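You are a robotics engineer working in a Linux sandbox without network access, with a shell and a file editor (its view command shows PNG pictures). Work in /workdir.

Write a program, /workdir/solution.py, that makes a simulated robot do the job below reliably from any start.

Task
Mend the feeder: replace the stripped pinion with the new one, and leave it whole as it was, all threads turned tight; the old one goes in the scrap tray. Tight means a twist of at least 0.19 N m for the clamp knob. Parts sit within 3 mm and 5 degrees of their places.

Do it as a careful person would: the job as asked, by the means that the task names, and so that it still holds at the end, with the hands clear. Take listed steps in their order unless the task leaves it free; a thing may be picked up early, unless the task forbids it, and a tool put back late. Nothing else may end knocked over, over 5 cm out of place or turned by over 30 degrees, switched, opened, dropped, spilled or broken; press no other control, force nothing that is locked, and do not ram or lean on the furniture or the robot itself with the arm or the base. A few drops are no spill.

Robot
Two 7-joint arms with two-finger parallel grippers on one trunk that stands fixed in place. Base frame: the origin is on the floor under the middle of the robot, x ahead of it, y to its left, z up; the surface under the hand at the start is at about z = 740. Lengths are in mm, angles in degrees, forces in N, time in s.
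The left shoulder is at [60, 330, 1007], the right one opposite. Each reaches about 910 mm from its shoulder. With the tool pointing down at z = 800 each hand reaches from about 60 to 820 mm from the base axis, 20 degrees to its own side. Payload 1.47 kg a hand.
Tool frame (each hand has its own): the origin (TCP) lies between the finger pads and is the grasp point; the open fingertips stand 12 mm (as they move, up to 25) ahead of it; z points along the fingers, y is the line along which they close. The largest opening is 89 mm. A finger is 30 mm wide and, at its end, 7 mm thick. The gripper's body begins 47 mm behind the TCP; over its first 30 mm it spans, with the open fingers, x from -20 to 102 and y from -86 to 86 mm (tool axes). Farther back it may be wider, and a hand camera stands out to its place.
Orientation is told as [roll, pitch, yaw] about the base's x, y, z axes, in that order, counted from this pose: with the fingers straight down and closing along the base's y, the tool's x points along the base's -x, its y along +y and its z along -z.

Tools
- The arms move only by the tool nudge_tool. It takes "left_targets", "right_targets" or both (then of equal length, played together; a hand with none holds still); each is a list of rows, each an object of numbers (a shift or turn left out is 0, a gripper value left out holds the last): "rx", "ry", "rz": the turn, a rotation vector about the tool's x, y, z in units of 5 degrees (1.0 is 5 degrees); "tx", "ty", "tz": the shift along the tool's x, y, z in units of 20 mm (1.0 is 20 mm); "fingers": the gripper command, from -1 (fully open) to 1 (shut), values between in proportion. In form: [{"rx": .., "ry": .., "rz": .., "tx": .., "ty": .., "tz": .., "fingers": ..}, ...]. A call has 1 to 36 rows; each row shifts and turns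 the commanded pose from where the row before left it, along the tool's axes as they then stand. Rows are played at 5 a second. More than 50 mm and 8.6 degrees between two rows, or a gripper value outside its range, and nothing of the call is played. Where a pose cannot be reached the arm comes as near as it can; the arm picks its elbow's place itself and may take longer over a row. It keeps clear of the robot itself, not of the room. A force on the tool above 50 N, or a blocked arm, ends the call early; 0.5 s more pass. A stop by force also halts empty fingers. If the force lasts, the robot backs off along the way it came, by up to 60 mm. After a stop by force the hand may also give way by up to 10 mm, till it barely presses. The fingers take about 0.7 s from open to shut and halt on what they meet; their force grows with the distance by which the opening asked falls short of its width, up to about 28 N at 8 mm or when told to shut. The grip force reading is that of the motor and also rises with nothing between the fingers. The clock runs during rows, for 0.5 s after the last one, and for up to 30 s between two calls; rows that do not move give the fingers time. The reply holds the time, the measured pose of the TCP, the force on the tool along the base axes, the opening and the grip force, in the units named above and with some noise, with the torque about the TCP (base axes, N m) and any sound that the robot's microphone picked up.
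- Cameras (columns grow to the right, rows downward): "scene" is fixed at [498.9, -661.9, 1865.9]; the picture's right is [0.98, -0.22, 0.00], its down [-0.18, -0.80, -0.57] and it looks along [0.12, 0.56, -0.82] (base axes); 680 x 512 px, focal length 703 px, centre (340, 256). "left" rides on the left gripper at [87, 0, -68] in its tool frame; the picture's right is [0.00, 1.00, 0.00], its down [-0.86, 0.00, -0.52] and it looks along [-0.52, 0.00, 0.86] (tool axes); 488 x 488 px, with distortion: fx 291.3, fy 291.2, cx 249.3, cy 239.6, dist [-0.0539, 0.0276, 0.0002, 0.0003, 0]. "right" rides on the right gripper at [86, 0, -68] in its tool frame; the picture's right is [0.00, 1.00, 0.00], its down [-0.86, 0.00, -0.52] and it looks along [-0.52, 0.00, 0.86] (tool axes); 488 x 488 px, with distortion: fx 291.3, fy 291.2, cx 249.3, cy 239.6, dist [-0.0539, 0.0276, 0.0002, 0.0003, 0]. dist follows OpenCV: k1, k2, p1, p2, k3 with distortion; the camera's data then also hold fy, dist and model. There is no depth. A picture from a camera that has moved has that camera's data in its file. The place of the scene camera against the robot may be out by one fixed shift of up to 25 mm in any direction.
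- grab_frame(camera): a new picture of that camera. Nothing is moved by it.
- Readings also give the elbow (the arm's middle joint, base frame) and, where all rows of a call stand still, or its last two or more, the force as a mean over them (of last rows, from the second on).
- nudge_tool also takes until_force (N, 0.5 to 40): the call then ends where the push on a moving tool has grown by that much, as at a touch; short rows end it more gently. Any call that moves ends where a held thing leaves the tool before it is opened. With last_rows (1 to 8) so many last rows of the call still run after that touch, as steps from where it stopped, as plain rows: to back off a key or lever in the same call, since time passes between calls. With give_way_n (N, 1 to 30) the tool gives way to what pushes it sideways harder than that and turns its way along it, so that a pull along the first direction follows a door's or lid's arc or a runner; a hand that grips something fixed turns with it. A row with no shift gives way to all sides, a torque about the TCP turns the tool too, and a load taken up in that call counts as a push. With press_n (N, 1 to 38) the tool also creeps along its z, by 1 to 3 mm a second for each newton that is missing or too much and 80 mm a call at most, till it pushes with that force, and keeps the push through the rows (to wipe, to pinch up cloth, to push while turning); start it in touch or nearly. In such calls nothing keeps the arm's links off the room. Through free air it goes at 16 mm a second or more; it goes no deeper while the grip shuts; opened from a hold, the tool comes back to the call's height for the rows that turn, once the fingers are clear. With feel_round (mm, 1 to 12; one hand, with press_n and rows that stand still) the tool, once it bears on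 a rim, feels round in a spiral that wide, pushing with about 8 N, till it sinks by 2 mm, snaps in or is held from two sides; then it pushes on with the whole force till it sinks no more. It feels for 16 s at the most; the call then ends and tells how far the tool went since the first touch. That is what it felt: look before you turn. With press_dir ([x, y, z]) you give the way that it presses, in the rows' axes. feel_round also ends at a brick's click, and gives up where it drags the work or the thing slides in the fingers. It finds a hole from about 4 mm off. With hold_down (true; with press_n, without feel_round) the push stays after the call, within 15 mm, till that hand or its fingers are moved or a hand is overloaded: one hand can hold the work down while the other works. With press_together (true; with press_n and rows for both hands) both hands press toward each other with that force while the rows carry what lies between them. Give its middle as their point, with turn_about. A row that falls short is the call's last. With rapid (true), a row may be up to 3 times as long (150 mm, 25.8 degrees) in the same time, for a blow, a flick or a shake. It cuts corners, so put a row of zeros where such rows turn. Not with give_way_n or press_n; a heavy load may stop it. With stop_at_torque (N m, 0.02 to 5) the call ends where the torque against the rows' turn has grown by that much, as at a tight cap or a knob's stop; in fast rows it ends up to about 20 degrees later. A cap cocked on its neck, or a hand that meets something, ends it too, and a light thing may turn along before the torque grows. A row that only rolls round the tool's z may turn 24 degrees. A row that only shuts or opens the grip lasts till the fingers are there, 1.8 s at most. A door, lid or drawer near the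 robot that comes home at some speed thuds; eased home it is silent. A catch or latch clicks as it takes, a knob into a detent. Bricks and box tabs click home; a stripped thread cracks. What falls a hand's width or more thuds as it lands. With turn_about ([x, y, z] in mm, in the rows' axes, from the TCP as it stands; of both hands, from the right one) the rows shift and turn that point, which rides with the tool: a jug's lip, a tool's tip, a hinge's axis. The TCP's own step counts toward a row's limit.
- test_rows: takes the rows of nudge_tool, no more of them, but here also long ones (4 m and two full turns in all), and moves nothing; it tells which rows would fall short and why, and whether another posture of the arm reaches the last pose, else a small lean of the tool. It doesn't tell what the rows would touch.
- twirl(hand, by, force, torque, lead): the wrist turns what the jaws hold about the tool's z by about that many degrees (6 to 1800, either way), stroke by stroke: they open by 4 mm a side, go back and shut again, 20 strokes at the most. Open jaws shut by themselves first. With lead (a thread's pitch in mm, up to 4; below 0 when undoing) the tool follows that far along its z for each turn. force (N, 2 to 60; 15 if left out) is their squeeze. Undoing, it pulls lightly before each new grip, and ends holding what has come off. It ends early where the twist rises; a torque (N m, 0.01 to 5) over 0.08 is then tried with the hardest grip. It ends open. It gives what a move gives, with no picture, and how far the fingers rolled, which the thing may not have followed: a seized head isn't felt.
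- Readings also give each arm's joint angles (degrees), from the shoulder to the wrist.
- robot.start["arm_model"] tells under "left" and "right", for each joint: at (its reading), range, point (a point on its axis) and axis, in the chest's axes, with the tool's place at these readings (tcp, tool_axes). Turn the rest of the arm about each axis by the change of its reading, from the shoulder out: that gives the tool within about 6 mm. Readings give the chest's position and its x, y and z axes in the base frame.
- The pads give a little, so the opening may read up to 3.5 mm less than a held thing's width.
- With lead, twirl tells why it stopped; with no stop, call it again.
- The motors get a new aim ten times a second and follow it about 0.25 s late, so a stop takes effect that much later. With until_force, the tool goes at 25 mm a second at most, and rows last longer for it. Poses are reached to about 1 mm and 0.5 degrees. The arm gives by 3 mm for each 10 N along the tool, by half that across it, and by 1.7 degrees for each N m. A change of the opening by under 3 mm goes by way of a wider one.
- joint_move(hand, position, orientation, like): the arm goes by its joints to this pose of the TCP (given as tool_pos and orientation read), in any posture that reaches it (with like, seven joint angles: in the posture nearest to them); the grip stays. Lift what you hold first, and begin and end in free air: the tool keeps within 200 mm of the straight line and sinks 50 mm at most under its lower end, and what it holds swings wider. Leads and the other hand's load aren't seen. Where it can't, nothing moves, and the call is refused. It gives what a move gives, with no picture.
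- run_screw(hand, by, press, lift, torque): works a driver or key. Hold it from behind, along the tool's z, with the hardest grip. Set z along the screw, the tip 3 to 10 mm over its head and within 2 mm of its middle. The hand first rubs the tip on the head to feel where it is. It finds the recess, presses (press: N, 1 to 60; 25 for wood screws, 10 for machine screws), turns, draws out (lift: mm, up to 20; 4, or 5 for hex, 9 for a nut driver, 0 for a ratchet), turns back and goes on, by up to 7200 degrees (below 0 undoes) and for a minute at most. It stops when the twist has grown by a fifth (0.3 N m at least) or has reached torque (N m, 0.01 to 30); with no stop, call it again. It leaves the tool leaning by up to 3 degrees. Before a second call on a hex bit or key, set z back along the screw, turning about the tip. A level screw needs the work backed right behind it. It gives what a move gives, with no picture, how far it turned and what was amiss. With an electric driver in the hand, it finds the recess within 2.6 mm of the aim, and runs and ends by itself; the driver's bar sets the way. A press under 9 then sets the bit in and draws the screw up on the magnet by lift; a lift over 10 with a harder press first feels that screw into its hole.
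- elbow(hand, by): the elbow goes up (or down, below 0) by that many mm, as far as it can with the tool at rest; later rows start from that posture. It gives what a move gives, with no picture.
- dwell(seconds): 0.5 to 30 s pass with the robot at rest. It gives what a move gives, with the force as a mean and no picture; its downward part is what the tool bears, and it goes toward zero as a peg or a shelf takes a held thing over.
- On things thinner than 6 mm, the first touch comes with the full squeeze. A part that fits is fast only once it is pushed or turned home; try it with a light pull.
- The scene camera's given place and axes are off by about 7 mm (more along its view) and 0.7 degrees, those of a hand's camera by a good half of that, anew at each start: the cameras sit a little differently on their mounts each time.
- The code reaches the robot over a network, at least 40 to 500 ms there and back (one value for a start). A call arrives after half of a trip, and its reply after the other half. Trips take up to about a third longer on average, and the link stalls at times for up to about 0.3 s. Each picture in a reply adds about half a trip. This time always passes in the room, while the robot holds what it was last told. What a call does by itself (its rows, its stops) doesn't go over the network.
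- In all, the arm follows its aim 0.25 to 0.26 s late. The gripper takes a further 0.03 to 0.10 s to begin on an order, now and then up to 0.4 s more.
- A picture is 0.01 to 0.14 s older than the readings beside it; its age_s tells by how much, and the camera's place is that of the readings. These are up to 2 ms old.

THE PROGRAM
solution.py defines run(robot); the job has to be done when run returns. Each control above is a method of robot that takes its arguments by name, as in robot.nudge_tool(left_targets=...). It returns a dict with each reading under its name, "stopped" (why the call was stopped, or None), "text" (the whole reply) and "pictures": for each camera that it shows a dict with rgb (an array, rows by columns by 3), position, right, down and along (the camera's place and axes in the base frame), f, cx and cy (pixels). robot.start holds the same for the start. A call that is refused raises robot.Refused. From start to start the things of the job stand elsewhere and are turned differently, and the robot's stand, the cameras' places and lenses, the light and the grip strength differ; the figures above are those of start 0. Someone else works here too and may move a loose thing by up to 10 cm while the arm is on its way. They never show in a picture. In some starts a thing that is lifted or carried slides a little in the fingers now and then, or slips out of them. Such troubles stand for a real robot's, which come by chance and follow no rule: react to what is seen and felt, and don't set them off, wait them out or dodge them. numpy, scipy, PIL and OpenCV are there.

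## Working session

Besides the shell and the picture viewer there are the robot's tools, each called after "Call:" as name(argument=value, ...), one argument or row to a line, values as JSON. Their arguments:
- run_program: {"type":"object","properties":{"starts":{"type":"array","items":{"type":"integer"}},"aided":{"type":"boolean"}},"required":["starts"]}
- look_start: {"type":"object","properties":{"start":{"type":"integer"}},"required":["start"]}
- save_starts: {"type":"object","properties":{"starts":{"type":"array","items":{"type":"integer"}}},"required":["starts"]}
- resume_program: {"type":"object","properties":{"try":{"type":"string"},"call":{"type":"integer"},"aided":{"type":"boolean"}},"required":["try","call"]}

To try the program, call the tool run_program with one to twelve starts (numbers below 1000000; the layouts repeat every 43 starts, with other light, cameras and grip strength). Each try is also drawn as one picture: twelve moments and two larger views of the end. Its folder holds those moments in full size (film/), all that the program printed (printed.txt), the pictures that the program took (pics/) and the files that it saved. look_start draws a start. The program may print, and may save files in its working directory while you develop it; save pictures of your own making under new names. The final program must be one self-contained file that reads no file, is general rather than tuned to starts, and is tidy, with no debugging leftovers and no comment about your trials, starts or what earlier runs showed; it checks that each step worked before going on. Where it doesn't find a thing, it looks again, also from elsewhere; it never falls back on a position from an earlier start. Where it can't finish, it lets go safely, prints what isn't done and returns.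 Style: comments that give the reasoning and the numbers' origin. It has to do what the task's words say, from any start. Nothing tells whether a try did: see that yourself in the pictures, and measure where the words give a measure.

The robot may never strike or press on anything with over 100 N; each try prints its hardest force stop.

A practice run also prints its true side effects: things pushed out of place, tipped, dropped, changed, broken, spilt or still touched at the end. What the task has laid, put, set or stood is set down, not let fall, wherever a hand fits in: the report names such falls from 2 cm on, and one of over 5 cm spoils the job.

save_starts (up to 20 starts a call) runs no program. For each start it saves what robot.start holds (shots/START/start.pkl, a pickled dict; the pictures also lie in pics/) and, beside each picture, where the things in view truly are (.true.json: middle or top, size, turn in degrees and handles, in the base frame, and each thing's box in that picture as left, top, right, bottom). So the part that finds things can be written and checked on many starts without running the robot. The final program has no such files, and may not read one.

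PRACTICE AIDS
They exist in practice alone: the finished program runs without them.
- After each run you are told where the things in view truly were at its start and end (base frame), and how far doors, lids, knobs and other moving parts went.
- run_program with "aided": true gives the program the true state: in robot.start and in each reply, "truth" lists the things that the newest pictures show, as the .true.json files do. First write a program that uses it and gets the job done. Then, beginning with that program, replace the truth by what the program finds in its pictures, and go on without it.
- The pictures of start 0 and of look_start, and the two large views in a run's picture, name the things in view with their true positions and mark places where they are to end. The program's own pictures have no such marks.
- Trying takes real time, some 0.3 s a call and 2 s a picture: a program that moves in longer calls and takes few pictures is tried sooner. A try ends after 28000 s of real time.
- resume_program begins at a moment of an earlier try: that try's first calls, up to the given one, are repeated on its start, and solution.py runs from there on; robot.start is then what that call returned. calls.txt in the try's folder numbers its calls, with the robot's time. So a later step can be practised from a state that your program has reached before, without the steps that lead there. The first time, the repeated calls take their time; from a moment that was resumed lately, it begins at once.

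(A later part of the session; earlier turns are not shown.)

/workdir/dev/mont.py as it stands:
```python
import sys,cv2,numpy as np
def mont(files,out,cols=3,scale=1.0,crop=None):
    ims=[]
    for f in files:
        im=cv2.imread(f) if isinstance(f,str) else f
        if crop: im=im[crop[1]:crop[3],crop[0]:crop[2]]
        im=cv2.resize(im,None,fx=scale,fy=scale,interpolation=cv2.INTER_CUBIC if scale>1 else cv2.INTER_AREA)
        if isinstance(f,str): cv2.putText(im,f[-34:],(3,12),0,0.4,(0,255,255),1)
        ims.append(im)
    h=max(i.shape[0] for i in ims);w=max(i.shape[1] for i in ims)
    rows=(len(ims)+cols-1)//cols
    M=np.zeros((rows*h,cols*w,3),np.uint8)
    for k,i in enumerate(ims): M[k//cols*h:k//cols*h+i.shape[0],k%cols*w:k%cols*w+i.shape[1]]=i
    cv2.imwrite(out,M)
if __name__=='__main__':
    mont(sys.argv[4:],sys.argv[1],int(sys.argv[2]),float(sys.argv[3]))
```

View /workdir/dev/m1.png

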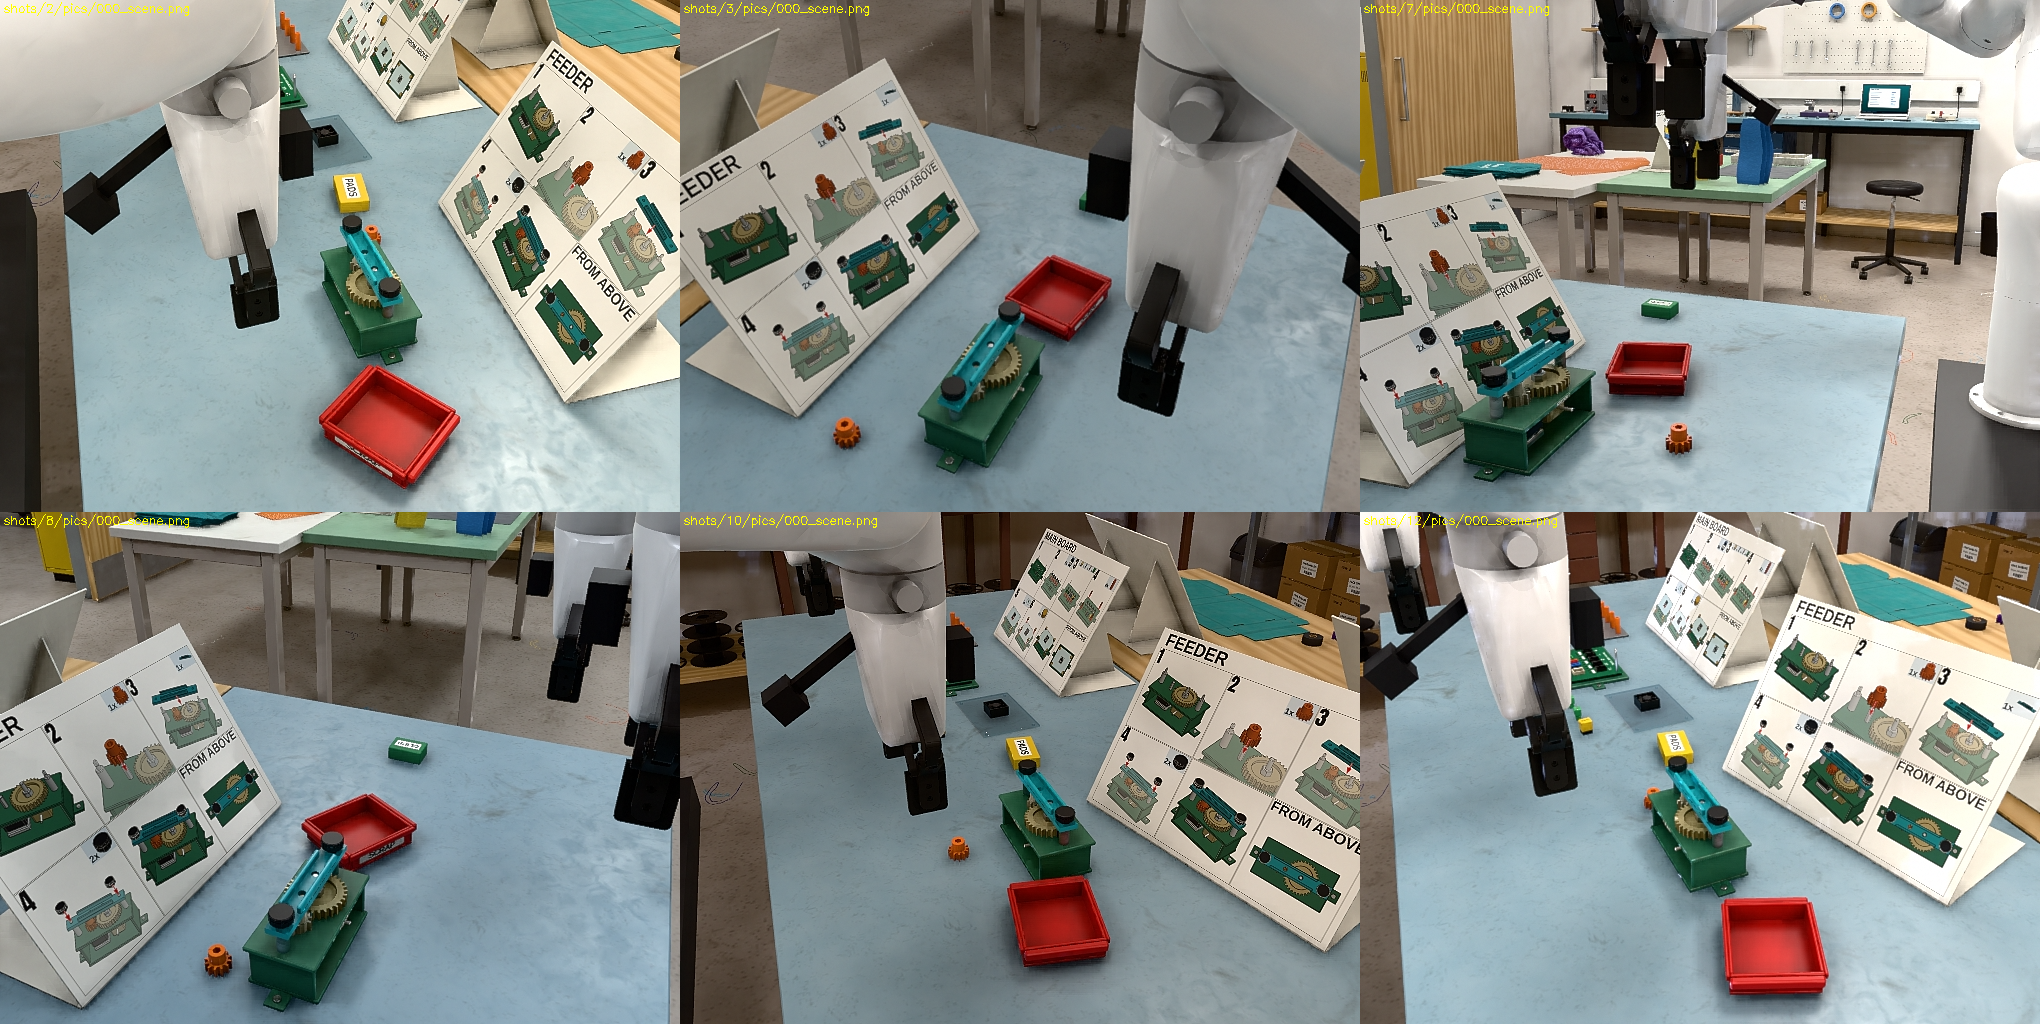

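View /workdir/dev/m2.png

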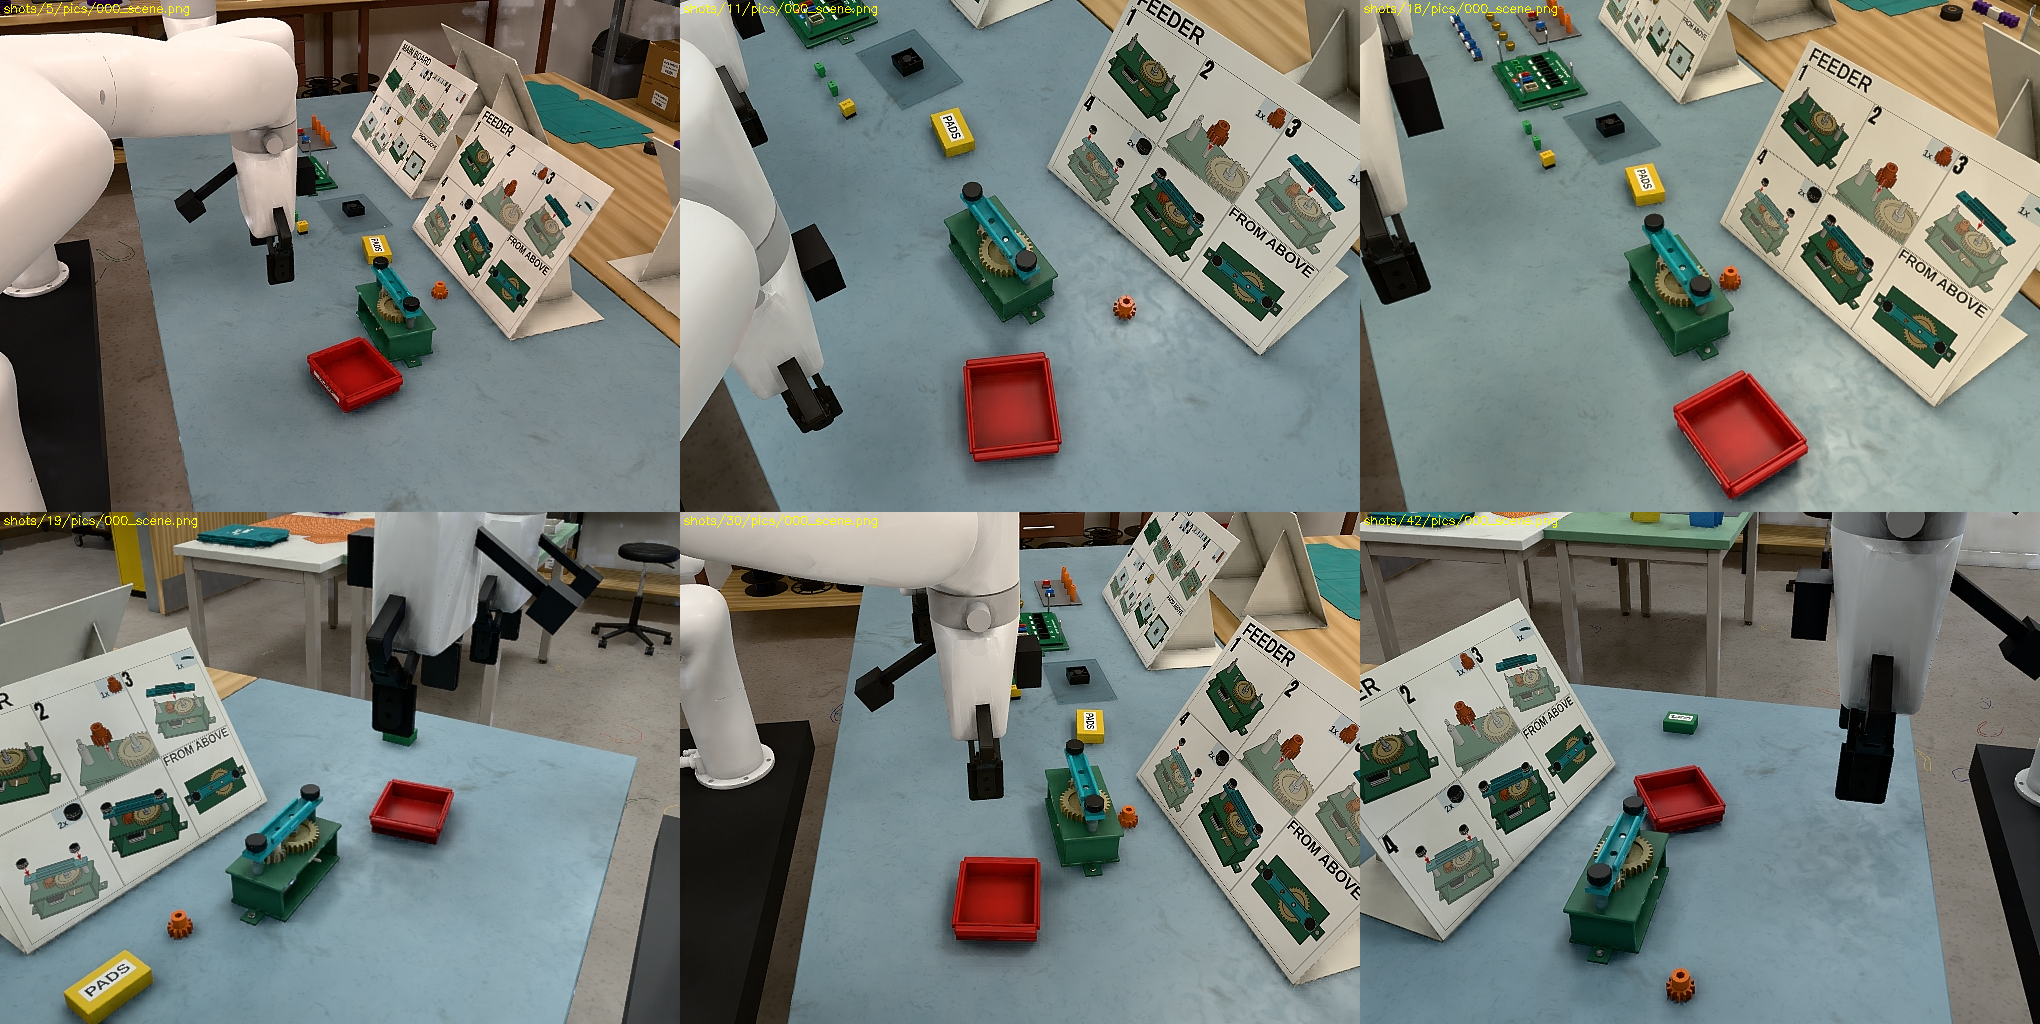

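```bash
cd /workdir; cat > dev/lib0.py <<'E'
import numpy as np, cv2, pickle, time
from scipy.spatial.transform import Rotation as Rot
R0=np.diag([-1.,1.,-1.])
def ori(roll=0,pitch=0,yaw=0): return Rot.from_euler('xyz',[roll,pitch,yaw],degrees=True).as_matrix()@R0
class Arm:
    def __init__(s,robot,hand,sh):
        s.robot=robot;s.hand=hand;s.sh=sh
    @property
    def r(s): return s.sh['r']
    @property
    def pos(s): return np.array(s.r[s.hand+'_tool_pos'],float)
    @property
    def R(s): return ori(*s.r[s.hand+'_orientation'])
    @property
    def width(s): return s.r[s.hand+'_grip_width']
    def show(s,tag=''):
        r=s.r;h=s.hand
        print(tag,'t',r['time'],h,r[h+'_tool_pos'],r[h+'_orientation'],'F',r[h+'_contact_force'],'T',r[h+'_ft_torque'],'w',r[h+'_grip_width'],r[h+'_grip_force'],'J',r[h+'_joint angles'],'stop',r['stopped'])
        ex=[l for l in r['text'].split('\n') if not l.startswith(('left_','right_','time','chest'))]
        if ex: print('     ',' / '.join(ex)[:700])
    def call(s,name,**k):
        r=getattr(s.robot,name)(**k)
        s.sh['r']=r
        return r
    def nudge(s,rows,**k): return s.call('nudge_tool',**{s.hand+'_targets':rows},**k)
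    def rows(s,p,R=None,step=40,ang=8,fingers=None,p0=None,Ra=None):
        p0=s.pos if p0 is None else p0;Ra=s.R if Ra is None else Ra
        R=Ra if R is None else R
        rv=Rot.from_matrix(Ra.T@R).as_rotvec(degrees=True)
        d=np.array(p,float)-p0
        n=max(1,int(np.ceil(max(np.linalg.norm(d)/step,np.linalg.norm(rv)/ang))))
        out=[]
        for i in range(n):
            Ri=Ra@Rot.from_rotvec(rv*i/n,degrees=True).as_matrix()
            t=Ri.T@d/n/20;w=rv/n/5
            row=dict(tx=t[0],ty=t[1],tz=t[2],rx=w[0],ry=w[1],rz=w[2])
            row={k:float(v) for k,v in row.items()}
            if fingers is not None: row['fingers']=float(fingers)
            out.append(row)
        return out
    def go(s,p,R=None,step=40,ang=8,fingers=None,**k):
        rows=s.rows(p,R,step,ang,fingers)
        while rows:
            r=s.nudge(rows[:36],**k);rows=rows[36:]
            if r['stopped']:break
        s.show('go %s'%np.round(p,1))
        return r
    def grip(s,w):
        r=s.nudge([{'fingers':float(np.clip(1-2*w/89,-1,1))}]);s.show('grip %s'%w);return r
    def snap(s,name,cam=None):
        cam=cam or s.hand
        r=s.robot.grab_frame(camera=cam)
        p=r['pictures'][cam]
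        cv2.imwrite(name+'.png',p['rgb'][...,::-1])
        pickle.dump(dict(pic=p,r={k:v for k,v in r.items() if k!='pictures'},last={k:v for k,v in s.r.items() if k!='pictures'}),open(name+'.pkl','wb'))
        return r
def truth(r):
    t=r.get('truth')
    if isinstance(t,dict): t=t.get('things',t)
    return t
E
cat dev/lib0.py > solution.py; cat >> solution.py <<'E'
def run(robot):
    sh={'r':robot.start};L=Arm(robot,'left',sh);Rr=Arm(robot,'right',sh)
    print(robot.start.get('truth'))
    t=time.time()
    r=L.go([600,50,960],ori())
    print(r.keys(),r['pictures'].keys(),r['text'],time.time()-t)
    r=L.snap('a0');print(r.keys(),r['text'],time.time()-t)
    L.go([655,50,900],ori());L.snap('a1')
    L.go([655,116,880],ori());L.snap('a2')
    L.go([720,50,960],ori(0,-20,0));L.snap('a3')
    L.go([720,-30,960],ori(0,-20,0));L.snap('a4')
    L.go([600,80,900],ori(0,-30,0))
    L.go([610,80,850],ori(0,-30,0));L.snap('a5')
    L.go([538,52,900],ori(0,0,0))
    L.go([538,52,795],ori(0,0,0));L.snap('a6')
    L.go([538,52,920],ori(0,0,0))
    L.go([655,50,920],ori(0,0,-90));L.snap('a7')
    L.go([655,116,880],ori(0,0,-90));L.snap('a8')
    L.snap('a9','scene')
    L.go([655,50,920],ori(0,0,0))
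    L.go([655,50,920],ori(0,0,90));L.snap('a10')
E
```

```text
(no output)
```

Call:
run_program(
  starts=[0],
  aided=true,
)

```text
start 0: the program ran to its end; ended at 27 s after 25 calls; force stops 0; side effects: none; picture: runs/004_start0/film.png
truly, at the start (base frame, mm): new pinion middle [538.0, 52.0, 753.0], turned 97.0 degrees; gear bridge middle [655.0, 50.0, 836.0], turned -90.0 degrees; clamp knob middle [655.0, 116.0, 843.0], turned -90.0 degrees; clamp knob middle [655.0, -16.0, 843.0], turned -90.0 degrees; stripped pinion middle [655.0, 80.0, 811.0], turned -90.0 degrees; scrap tray top [579.0, -123.0, 744.0], turned -110.0 degrees; scrap tray middle [579.0, -123.0, 755.0], turned -110.0 degrees; yellow relay middle [605.0, 445.0, 753.0], turned -84.0 degrees; pad packet middle [725.0, 310.0, 751.0], turned -100.0 degrees; clip packet middle [685.0, -410.0, 751.0], turned -1.0 degrees
truly, at the end (base frame, mm): new pinion middle [538.0, 52.0, 753.0], turned 97.0 degrees; gear bridge middle [655.0, 50.0, 836.0], turned -90.0 degrees; clamp knob middle [655.0, 116.0, 843.0], turned -90.0 degrees; clamp knob middle [655.0, -16.0, 843.0], turned -90.0 degrees; stripped pinion middle [655.0, 80.0, 811.0], turned -90.0 degrees; scrap tray top [579.0, -123.0, 744.0], turned -110.0 degrees; scrap tray middle [579.0, -123.0, 755.0], turned -110.0 degrees; leaflet middle [928.0, 1.0, 873.0], turned -73.0 degrees; pad packet middle [725.0, 310.0, 751.0], turned -100.0 degrees; yellow relay middle [605.0, 445.0, 753.0], turned -84.0 degrees; clip packet middle [685.0, -410.0, 751.0], turned -1.0 degrees
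5] [-0.2, -29.7, -0.3] F [0.1, 0.1, 0.3] T [-0.03, -0.01, 0.01] w 88.7 0.1 J [79.2, 23.7, -53.4, 121.4, 11.8, 18.1, -158.0] stop None
      left joints allow a turn about the tool's z of: [40.0, -360.0]
go [610  80 850] t 12.0 left [612.9, 81.0, 850.8] [-0.1, -30.3, 0.2] F [-1.3, -0.4, 0.3] T [0.03, -0.03, 0.02] w 88.7 0.1 J [68.3, 29.3, -42.1, 120.6, 13.5, 11.2, -158.0] stop None
      left joints allow a turn about the tool's z of: [60.0, -360.0]
go [538  52 900] t 13.9 left [536.9, 52.1, 901.5] [0.1, -0.2, -0.1] F [-0.2, 0.2, -0.4] T [0.03, 0.0, -0.02] w 88.7 0.0 J [62.4, 23.0, -36.7, 103.2, 15.7, 58.8, -160.4] stop None
      left joints allow a turn about the tool's z of: [20.0, -360.0]
go [538  52 795] t 15.2 left [536.9, 53.1, 794.7] [0.2, 0.0, -0.1] F [0.7, -0.4, 0.6] T [-0.04, 0.01, -0.03] w 88.7 0.0 J [59.1, 33.0, -32.0, 107.7, 23.4, 46.0, -165.5] stop None
      left joints allow a turn about the tool's z of: [60.0, -360.0]
go [538  52 920] t 17.1 left [536.7, 53.5, 917.9] [-0.1, 0.1, 0.4] F [-0.2, 0.3, -0.3] T [-0.03, -0.01, 0.0] w 88.7 0.1 J [63.3, 22.0, -38.1, 101.9, 15.4, 61.4, -160.0] stop None
      left joints allow a turn about the tool's z of: [20.0, -360.0]
go [655  50 920] t 19.6 left [614.4, 49.4, 919.9] [-0.5, 0.0, -56.2] F [0.4, -0.1, 0.4] T [-0.03, 0.0, -0.02] w 88.7 0.1 J [-16.4, 81.7, 105.1, 75.2, -85.1, 106.5, -175.5] stop None
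      left hand out of reach, approached as far as the arm can: row 8 (row 8: joint 7 at its end (1 is at the shoulder); short by 5.0 mm and 4.0 degrees) / left joints allow a turn about the tool's z of: [0.0, -350.0]
go [655 116 880] t 20.7 left [613.0, 47.3, 919.4] [-0.4, 0.2, -56.4] F [-0.6, 0.2, 0.4] T [-0.01, -0.01, 0.02] w 88.7 0.0 J [-16.1, 81.5, 104.8, 75.0, -84.9, 106.6, -175.6] stop None
      left hand out of reach, approached as far as the arm can: row 1 (row 1: joint 7 at its end (1 is at the shoulder); short by 18.0 mm and 7.0 degrees) / left joints allow a turn about the tool's z of: [0.0, -350.0]
go [655  50 920] t 23.6 left [654.2, 51.2, 920.5] [-0.2, -0.2, 0.1] F [0.1, 1.0, -0.1] T [0.02, 0.03, -0.03] w 88.7 0.1 J [-10.6, 79.3, 101.6, 62.4, -85.6, 104.9, -126.4] stop None
      left joints allow a turn about the tool's z of: [40.0, -300.0]
go [655  50 920] t 26.7 left [655.5, 50.2, 921.1] [-0.2, -0.3, 90.0] F [0.1, -0.2, 0.1] T [-0.01, -0.02, -0.03] w 88.7 0.0 J [-9.8, 78.1, 99.8, 61.2, -84.4, 104.3, -36.9] stop None
      left joints allow a turn about the tool's z of: [130.0, -210.0]
```

```bash
cd /workdir; d=runs/004_start0; ls $d $d/pics | head -80; head -c 5000 $d/printed.txt | tail -c 3800; head -5 $d/calls.txt; python3 dev/mont.py dev/m1.png 3 1.4 $d/a{1,2,3,5,6,10}.png
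```

```text
runs/004_start0:
a0.pkl
a0.png
a1.pkl
a1.png
a10.pkl
a10.png
a2.pkl
a2.png
a3.pkl
a3.png
a4.pkl
a4.png
a5.pkl
a5.png
a6.pkl
a6.png
a7.pkl
a7.png
a8.pkl
a8.png
a9.pkl
a9.png
calls.txt
film
film.png
pics
printed.txt
solution.py

runs/004_start0/pics:
000_left.json
000_left.png
000_right.json
000_right.png
000_scene.json
000_scene.png
002_left.json
002_left.png
004_left.json
004_left.png
007_left.json
007_left.png
009_left.json
009_left.png
011_left.json
011_left.png
015_left.json
015_left.png
018_left.json
018_left.png
022_left.json
022_left.png
024_left.json
024_left.png
025_scene.json
025_scene.png
029_left.json
029_left.png
p_z': [740.0, 762.0]}, {'name': 'clip packet', 'centre': [685.0, -410.0, 751.0], 'size': [56.0, 40.0, 22.0], 'yaw': -1.0, 'tilt': 0, 'foot_top_z': [740.0, 762.0]}]
go [600  50 960] t 2.0 left [598.9, 51.5, 959.7] [0.2, 0.1, 0.1] F [-0.1, -0.5, 1.5] T [0.0, 0.0, 0.0] w 88.7 0.0 J [58.8, 34.5, -44.3, 80.2, 24.0, 75.1, -166.4] stop None
      left joints allow a turn about the tool's z of: [10.0, -360.0]
dict_keys(['stopped', 'text', 'time', 'left_tool_pos', 'left_orientation', 'left_contact_force', 'left_ft_torque', 'left_grip_width', 'left_grip_force', 'left_joint angles', 'left_elbow', 'right_tool_pos', 'right_orientation', 'right_contact_force', 'right_ft_torque', 'right_grip_width', 'right_grip_force', 'right_joint angles', 'right_elbow', "left joints allow a turn about the tool's z of", 'chest position', 'chest axes', 'truth', 'pictures']) dict_keys([]) time: 2.0
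left_tool_pos: [598.9, 51.5, 959.7]
left_orientation: [0.2, 0.1, 0.1]
left_contact_force: [-0.1, -0.5, 1.5]
left_ft_torque: [0.0, 0.0, 0.0]
left_grip_width: 88.7
left_grip_force: 0.0
left_joint angles: [58.8, 34.5, -44.3, 80.2, 24.0, 75.1, -166.4]
left_elbow: [192.1, 182.9, 1226.9]
right_tool_pos: [418.7, -197.4, 1043.6]
right_orientation: [0.0, -0.1, 0.0]
right_contact_force: [-0.3, 0.9, -0.4]
right_ft_torque: [-0.02, -0.02, -0.01]
right_grip_width: 88.7
right_grip_force: 0.1
right_joint angles: [81.3, -31.4, -48.1, 122.3, -23.3, 80.6, -138.4]
right_elbow: [79.9, -456.9, 1275.7]
left joints allow a turn about the tool's z of: [10.0, -360.0]
chest position: [0.1, 0.0, 1006.9]
chest axes: [[1.0, -0.0001, 0.0], [0.0001, 1.0, -0.0001], [0.0, 0.0001, 1.0]] 0.9297764301300049
dict_keys(['stopped', 'text', 'taken', 'truth', 'pictures']) taken 1.7609179019927979
go [655  50 900] t 3.6 left [656.0, 47.6, 901.1] [0.0, 0.1, 0.0] F [-0.3, 0.2, 0.1] T [0.0, 0.04, 0.01] w 88.7 0.1 J [48.9, 48.6, -40.5, 66.2, 30.2, 75.3, -169.0] stop None
      left joints allow a turn about the tool's z of: [10.0, -350.0]
go [655 116 880] t 5.2 left [653.9, 117.7, 879.0] [0.0, 0.0, 0.0] F [0.0, 0.4, 0.3] T [-0.02, 0.04, 0.0] w 88.7 0.0 J [46.3, 42.1, -38.0, 80.2, 26.7, 66.8, -175.1] stop None
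      left joints allow a turn about the tool's z of: [0.0, -360.0]
go [720  50 960] t 7.1 left [719.2, 47.8, 960.0] [-0.1, -20.1, 0.1] F [-0.1, -1.5, 0.1] T [0.02, 0.01, -0.01] w 88.7 0.1 J [51.1, 43.4, -40.1, 71.5, 22.5, 54.8, -166.1] stop None
      left joints allow a turn about the tool's z of: [10.0, -360.0]
go [720 -30 960] t 8.6 left [720.3, -28.9, 959.8] [0.0, -20.1, 0.1] F [-0.3, -0.1, 0.3] T [0.0, 0.0, 0.02] w 88.7 0.0 J [49.8, 54.1, -39.6, 51.9, 24.1, 63.8, -158.4] stop None
      left joints allow a turn about the tool's z of: [20.0, -340.0]
go [600  80 900] t 10.8 left [600.0, 79.2, 900.5] [-0.2, -29.7, -0.3] F [0.1, 0.1, 0.3] T [-0.03, -0.01, 0.01] w 88.7 0.1 J [79.2, 23.7, -53.4, 121.4, 11.8, 18.1, -158.0] stop None
      left joints allow a turn about the tool's z of: [40.0, -360.0]
go [610  80 850] t 12.0 left [612.9, 81.0, 850.8] [-0.1, -30.3, 0.2] F [-1.3, -0.4, 0.3] T [0.03, -0.03, 0.02] w 88.7 0.1 J [68.3, 29.3, -42.1, 120.6, 13.5, 11.2, -158.0] stop None
      left joints allow a turn about the tool's z of: [60.0, -360.0]
go [538  52 900] t 13.9 left [536.9, 52.1, 901.5] [0.1, -0.2, -0.1] F [-0.2, 0.2, -0.4] T [0.03, 0.0, -0.02] w 88.7 0.0 J [62.4, 23.0, -36.7, 103.2, 15.7, 58.8, -160.4] stop None
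      left joints allow a turn about the tool's z of: [20.0, -360.0]
go [538  52 795] t 15.2 left [536.9, 53.1, 794.7] [0.2, 0.0, -0.1] F [0.7, -0.4, 0.6] T [-0.04, 0.01, -0.03] w 88.7 0.0 J [59.1, 33.0, -32.0, 107.7, 23.4, 46.0, -165.5] stop None
      left joints allow a turn about the tool's z of: [60.0, -360.0]
go [538  52 920] t 17.1 left [536.7, 53.5, 917.9] [-0.1, 0.1, 0.4] F [-0.2, 0.3,1 2.0 s nudge_tool
2 2.2 s grab_frame
3 3.6 s nudge_tool
4 3.8 s grab_frame
5 5.2 s nudge_tool
```

View /workdir/dev/m1.png

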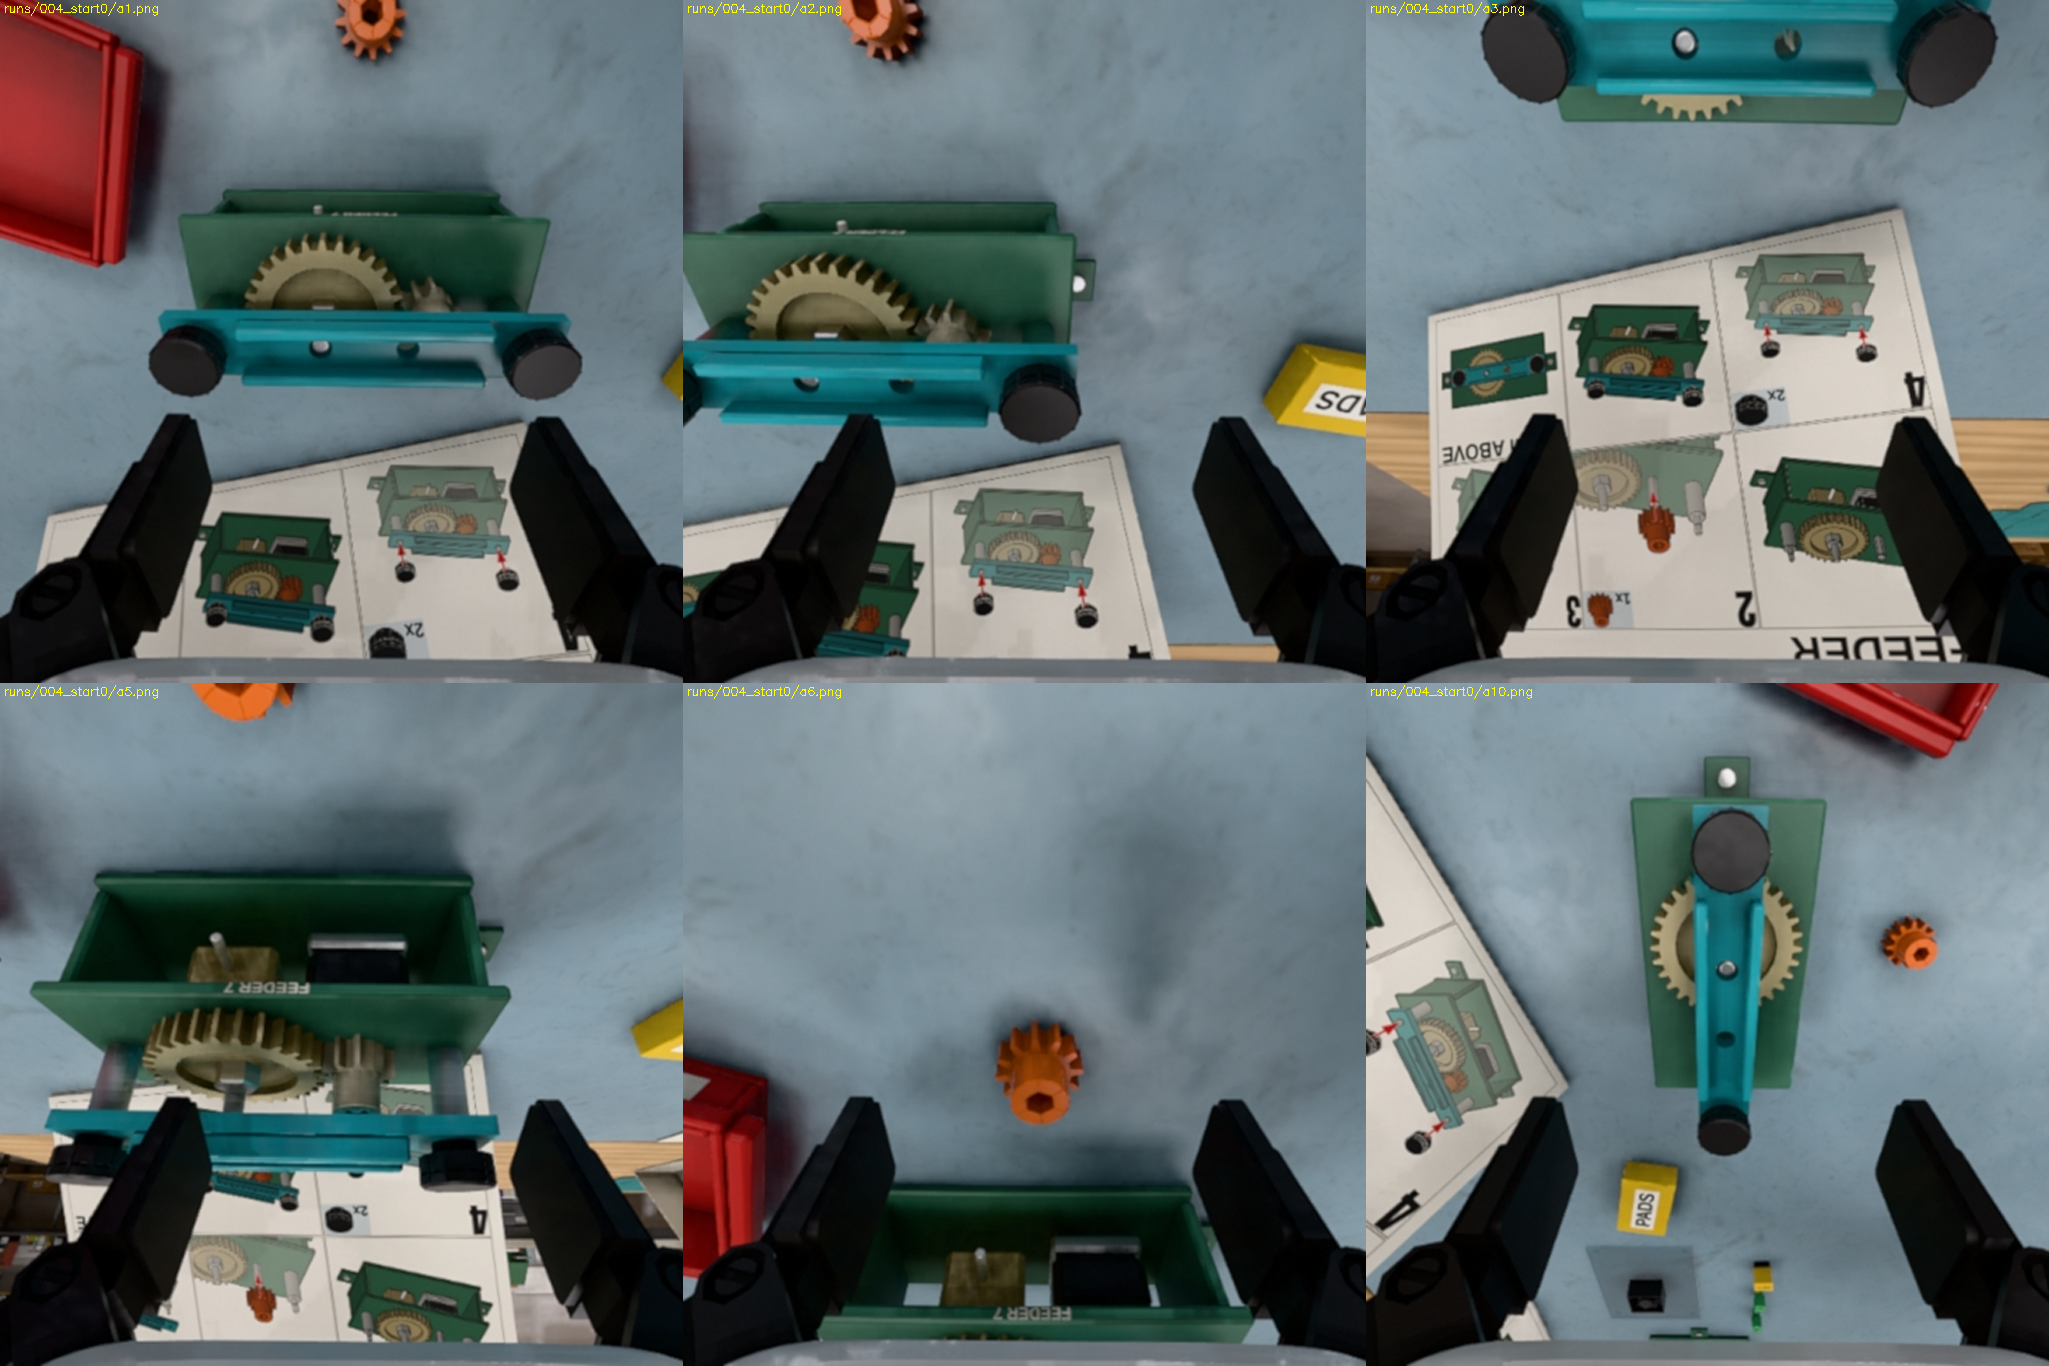

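```bash
cd /workdir; grep -ho '{"name": "leaflet[^}]*}' shots/*/pics/*.true.json | head -3
sed -i "s/('left_','right_','time','chest')/('left_','right_','time','chest','left joints allow','right joints allow')/" dev/lib0.py
cat dev/lib0.py > solution.py; cat >> solution.py <<'E'
def run(robot):
    sh={'r':robot.start};L=Arm(robot,'left',sh);Rr=Arm(robot,'right',sh)
    L.go([655,116,900],ori(0,0,90))
    def p(t): print(t,L.pos,L.r['left_orientation'],L.r['time'])
    for i in range(3): L.nudge([{}]*2);p('still')
    for i in range(4): L.nudge([{'tx':0.5/20}]);p('tx.5')
    for i in range(4): L.nudge([{'tx':-0.5/20}]);p('-tx.5')
    for i in range(4): L.nudge([{'ty':0.5/20}]);p('ty.5')
    for i in range(4): L.nudge([{'ty':-0.5/20}]);p('-ty.5')
    L.call('dwell',seconds=3);p('dwell')
    for w in (0,18,26,40):
        L.grip(w);L.snap('w%d'%w)
    L.go([655,116,870],ori(0,0,90),step=10)
    L.go([655,116,858],ori(0,0,90),step=4,until_force=3)
    L.snap('a0')
    L.go([655,116,850],ori(0,0,90),step=4,until_force=3)
    L.snap('a1')
    L.go([655,116,890],ori(0,0,90),step=10)
    for w in (0,10,18):
        L.grip(w)
        L.go([655,116,860],ori(0,0,90),step=1,until_force=3)
        L.go([655,116,885],ori(0,0,90),step=10)
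    L.go([500,200,885],ori(0,0,90))
    L.go([500,200,775],ori(0,0,90))
    for w in (0,18,26,34,45,60):
        L.grip(w)
        L.go([500,200,745],ori(0,0,90),step=1,until_force=3)
        L.go([500,200,772],ori(0,0,90),step=10)
E
```

```text
{"name": "leaflet", "centre": [772.0, -118.0, 873.0], "size": [420.0, 193.0, 265.0], "yaw": -87.0, "tilt": 0, "foot_top_z": [740.0, 1005.0], "box": [-2, 282, 244, 470]}
{"name": "leaflet", "centre": [772.0, -118.0, 873.0], "size": [420.0, 193.0, 265.0], "yaw": -87.0, "tilt": 0, "foot_top_z": [740.0, 1005.0], "box": [202, 272, 501, 473]}
{"name": "leaflet", "centre": [772.0, -118.0, 873.0], "size": [420.0, 193.0, 265.0], "yaw": -87.0, "tilt": 0, "foot_top_z": [740.0, 1005.0], "box": [0, 173, 226, 489]}
```

Call:
run_program(
  starts=[0],
  aided=true,
)

```text
start 0: the program ran to its end; ended at 86 s after 64 calls; force stops 0; side effects: none; picture: runs/005_start0/film.png
truly, at the start (base frame, mm): new pinion middle [538.0, 52.0, 753.0], turned 97.0 degrees; gear bridge middle [655.0, 50.0, 836.0], turned -90.0 degrees; clamp knob middle [655.0, 116.0, 843.0], turned -90.0 degrees; clamp knob middle [655.0, -16.0, 843.0], turned -90.0 degrees; stripped pinion middle [655.0, 80.0, 811.0], turned -90.0 degrees; scrap tray top [579.0, -123.0, 744.0], turned -110.0 degrees; scrap tray middle [579.0, -123.0, 755.0], turned -110.0 degrees; yellow relay middle [605.0, 445.0, 753.0], turned -84.0 degrees; pad packet middle [725.0, 310.0, 751.0], turned -100.0 degrees; clip packet middle [685.0, -410.0, 751.0], turned -1.0 degrees
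truly, at the end (base frame, mm): new pinion middle [538.0, 52.0, 753.0], turned 97.0 degrees; gear bridge middle [655.0, 50.0, 836.0], turned -90.0 degrees; clamp knob middle [655.0, 116.0, 843.0], turned -90.0 degrees; clamp knob middle [655.0, -16.0, 843.0], turned -90.0 degrees; stripped pinion middle [655.0, 80.0, 811.0], turned -90.0 degrees; scrap tray top [579.0, -123.0, 744.0], turned -110.0 degrees; pad packet middle [725.0, 310.0, 751.0], turned -100.0 degrees; yellow relay middle [605.0, 445.0, 753.0], turned -84.0 degrees; terminal block middle [605.0, 505.0, 751.0], turned -94.0 degrees; scrap tray middle [579.0, -123.0, 755.0], turned -110.0 degrees; terminal block middle [605.0, 560.0, 751.0], turned -85.0 degrees; fan cover middle [740.0, 495.0, 752.0], turned -88.0 degrees; clip packet middle [685.0, -410.0, 751.0], turned -1.0 degrees
F [-0.2, -0.5, -0.3] T [-0.02, 0.02, -0.01] w 33.8 0.0 J [63.0, 25.5, -45.6, 129.6, 31.2, 36.2, -95.9] stop None
go [500 200 745] t 74.5 left [498.9, 199.7, 764.9] [0.1, -0.1, 89.9] F [-0.8, 0.0, 0.3] T [-0.01, 0.0, -0.01] w 33.8 0.0 J [62.0, 26.3, -44.4, 129.7, 32.2, 35.4, -96.6] stop stopped in row 10 (left hand): the force on the tool changed by as much as was asked; the commanded pose now lies on the row's line, as far along as the tool got
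      stopped in row 10 (left hand): the force on the tool changed by as much as was asked; the commanded pose now lies on the row's line, as far along as the tool got
go [500 200 772] t 75.3 left [501.0, 200.6, 771.2] [0.1, -0.1, 89.8] F [1.2, 0.1, -0.7] T [-0.03, -0.04, 0.0] w 33.8 0.1 J [62.4, 25.6, -45.2, 129.3, 31.0, 36.3, -96.0] stop None
grip 45 t 76.4 left [501.1, 200.5, 772.0] [0.1, 0.2, 89.9] F [-0.1, -0.6, -1.3] T [0.02, 0.01, 0.03] w 44.8 0.1 J [62.1, 25.4, -45.1, 129.3, 31.2, 36.4, -96.2] stop None
go [500 200 745] t 79.3 left [501.8, 199.5, 763.7] [0.1, 0.2, 89.9] F [-0.6, -0.1, 0.5] T [0.02, -0.02, 0.01] w 44.8 0.0 J [60.9, 26.6, -43.6, 129.0, 32.5, 35.5, -97.0] stop stopped in row 11 (left hand): the force on the tool changed by as much as was asked; the commanded pose now lies on the row's line, as far along as the tool got
      stopped in row 11 (left hand): the force on the tool changed by as much as was asked; the commanded pose now lies on the row's line, as far along as the tool got
go [500 200 772] t 80.4 left [499.0, 201.1, 771.4] [0.1, 0.2, 89.8] F [-0.5, 0.2, 0.4] T [0.01, 0.02, -0.01] w 44.8 0.0 J [62.0, 25.0, -44.8, 129.8, 30.9, 36.0, -96.0] stop None
grip 60 t 81.5 left [499.1, 201.1, 771.4] [0.0, -0.3, 89.8] F [0.3, 1.1, -0.7] T [-0.03, 0.02, 0.01] w 60.0 0.0 J [62.4, 25.1, -45.1, 129.8, 30.4, 35.9, -95.4] stop None
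go [500 200 745] t 84.7 left [498.3, 200.1, 761.3] [0.0, -0.3, 89.8] F [0.6, -0.6, 0.9] T [0.0, -0.05, 0.01] w 60.0 0.1 J [61.1, 26.4, -43.3, 129.8, 32.0, 34.7, -96.4] stop stopped in row 13 (left hand): the force on the tool changed by as much as was asked; the commanded pose now lies on the row's line, as far along as the tool got
      stopped in row 13 (left hand): the force on the tool changed by as much as was asked; the commanded pose now lies on the row's line, as far along as the tool got
go [500 200 772] t 85.8 left [500.1, 200.5, 772.1] [0.1, 0.2, 90.3] F [-0.6, -0.2, 0.4] T [-0.01, 0.03, 0.02] w 60.0 0.1 J [61.6, 24.9, -44.5, 129.6, 30.6, 36.0, -95.3] stop None
```

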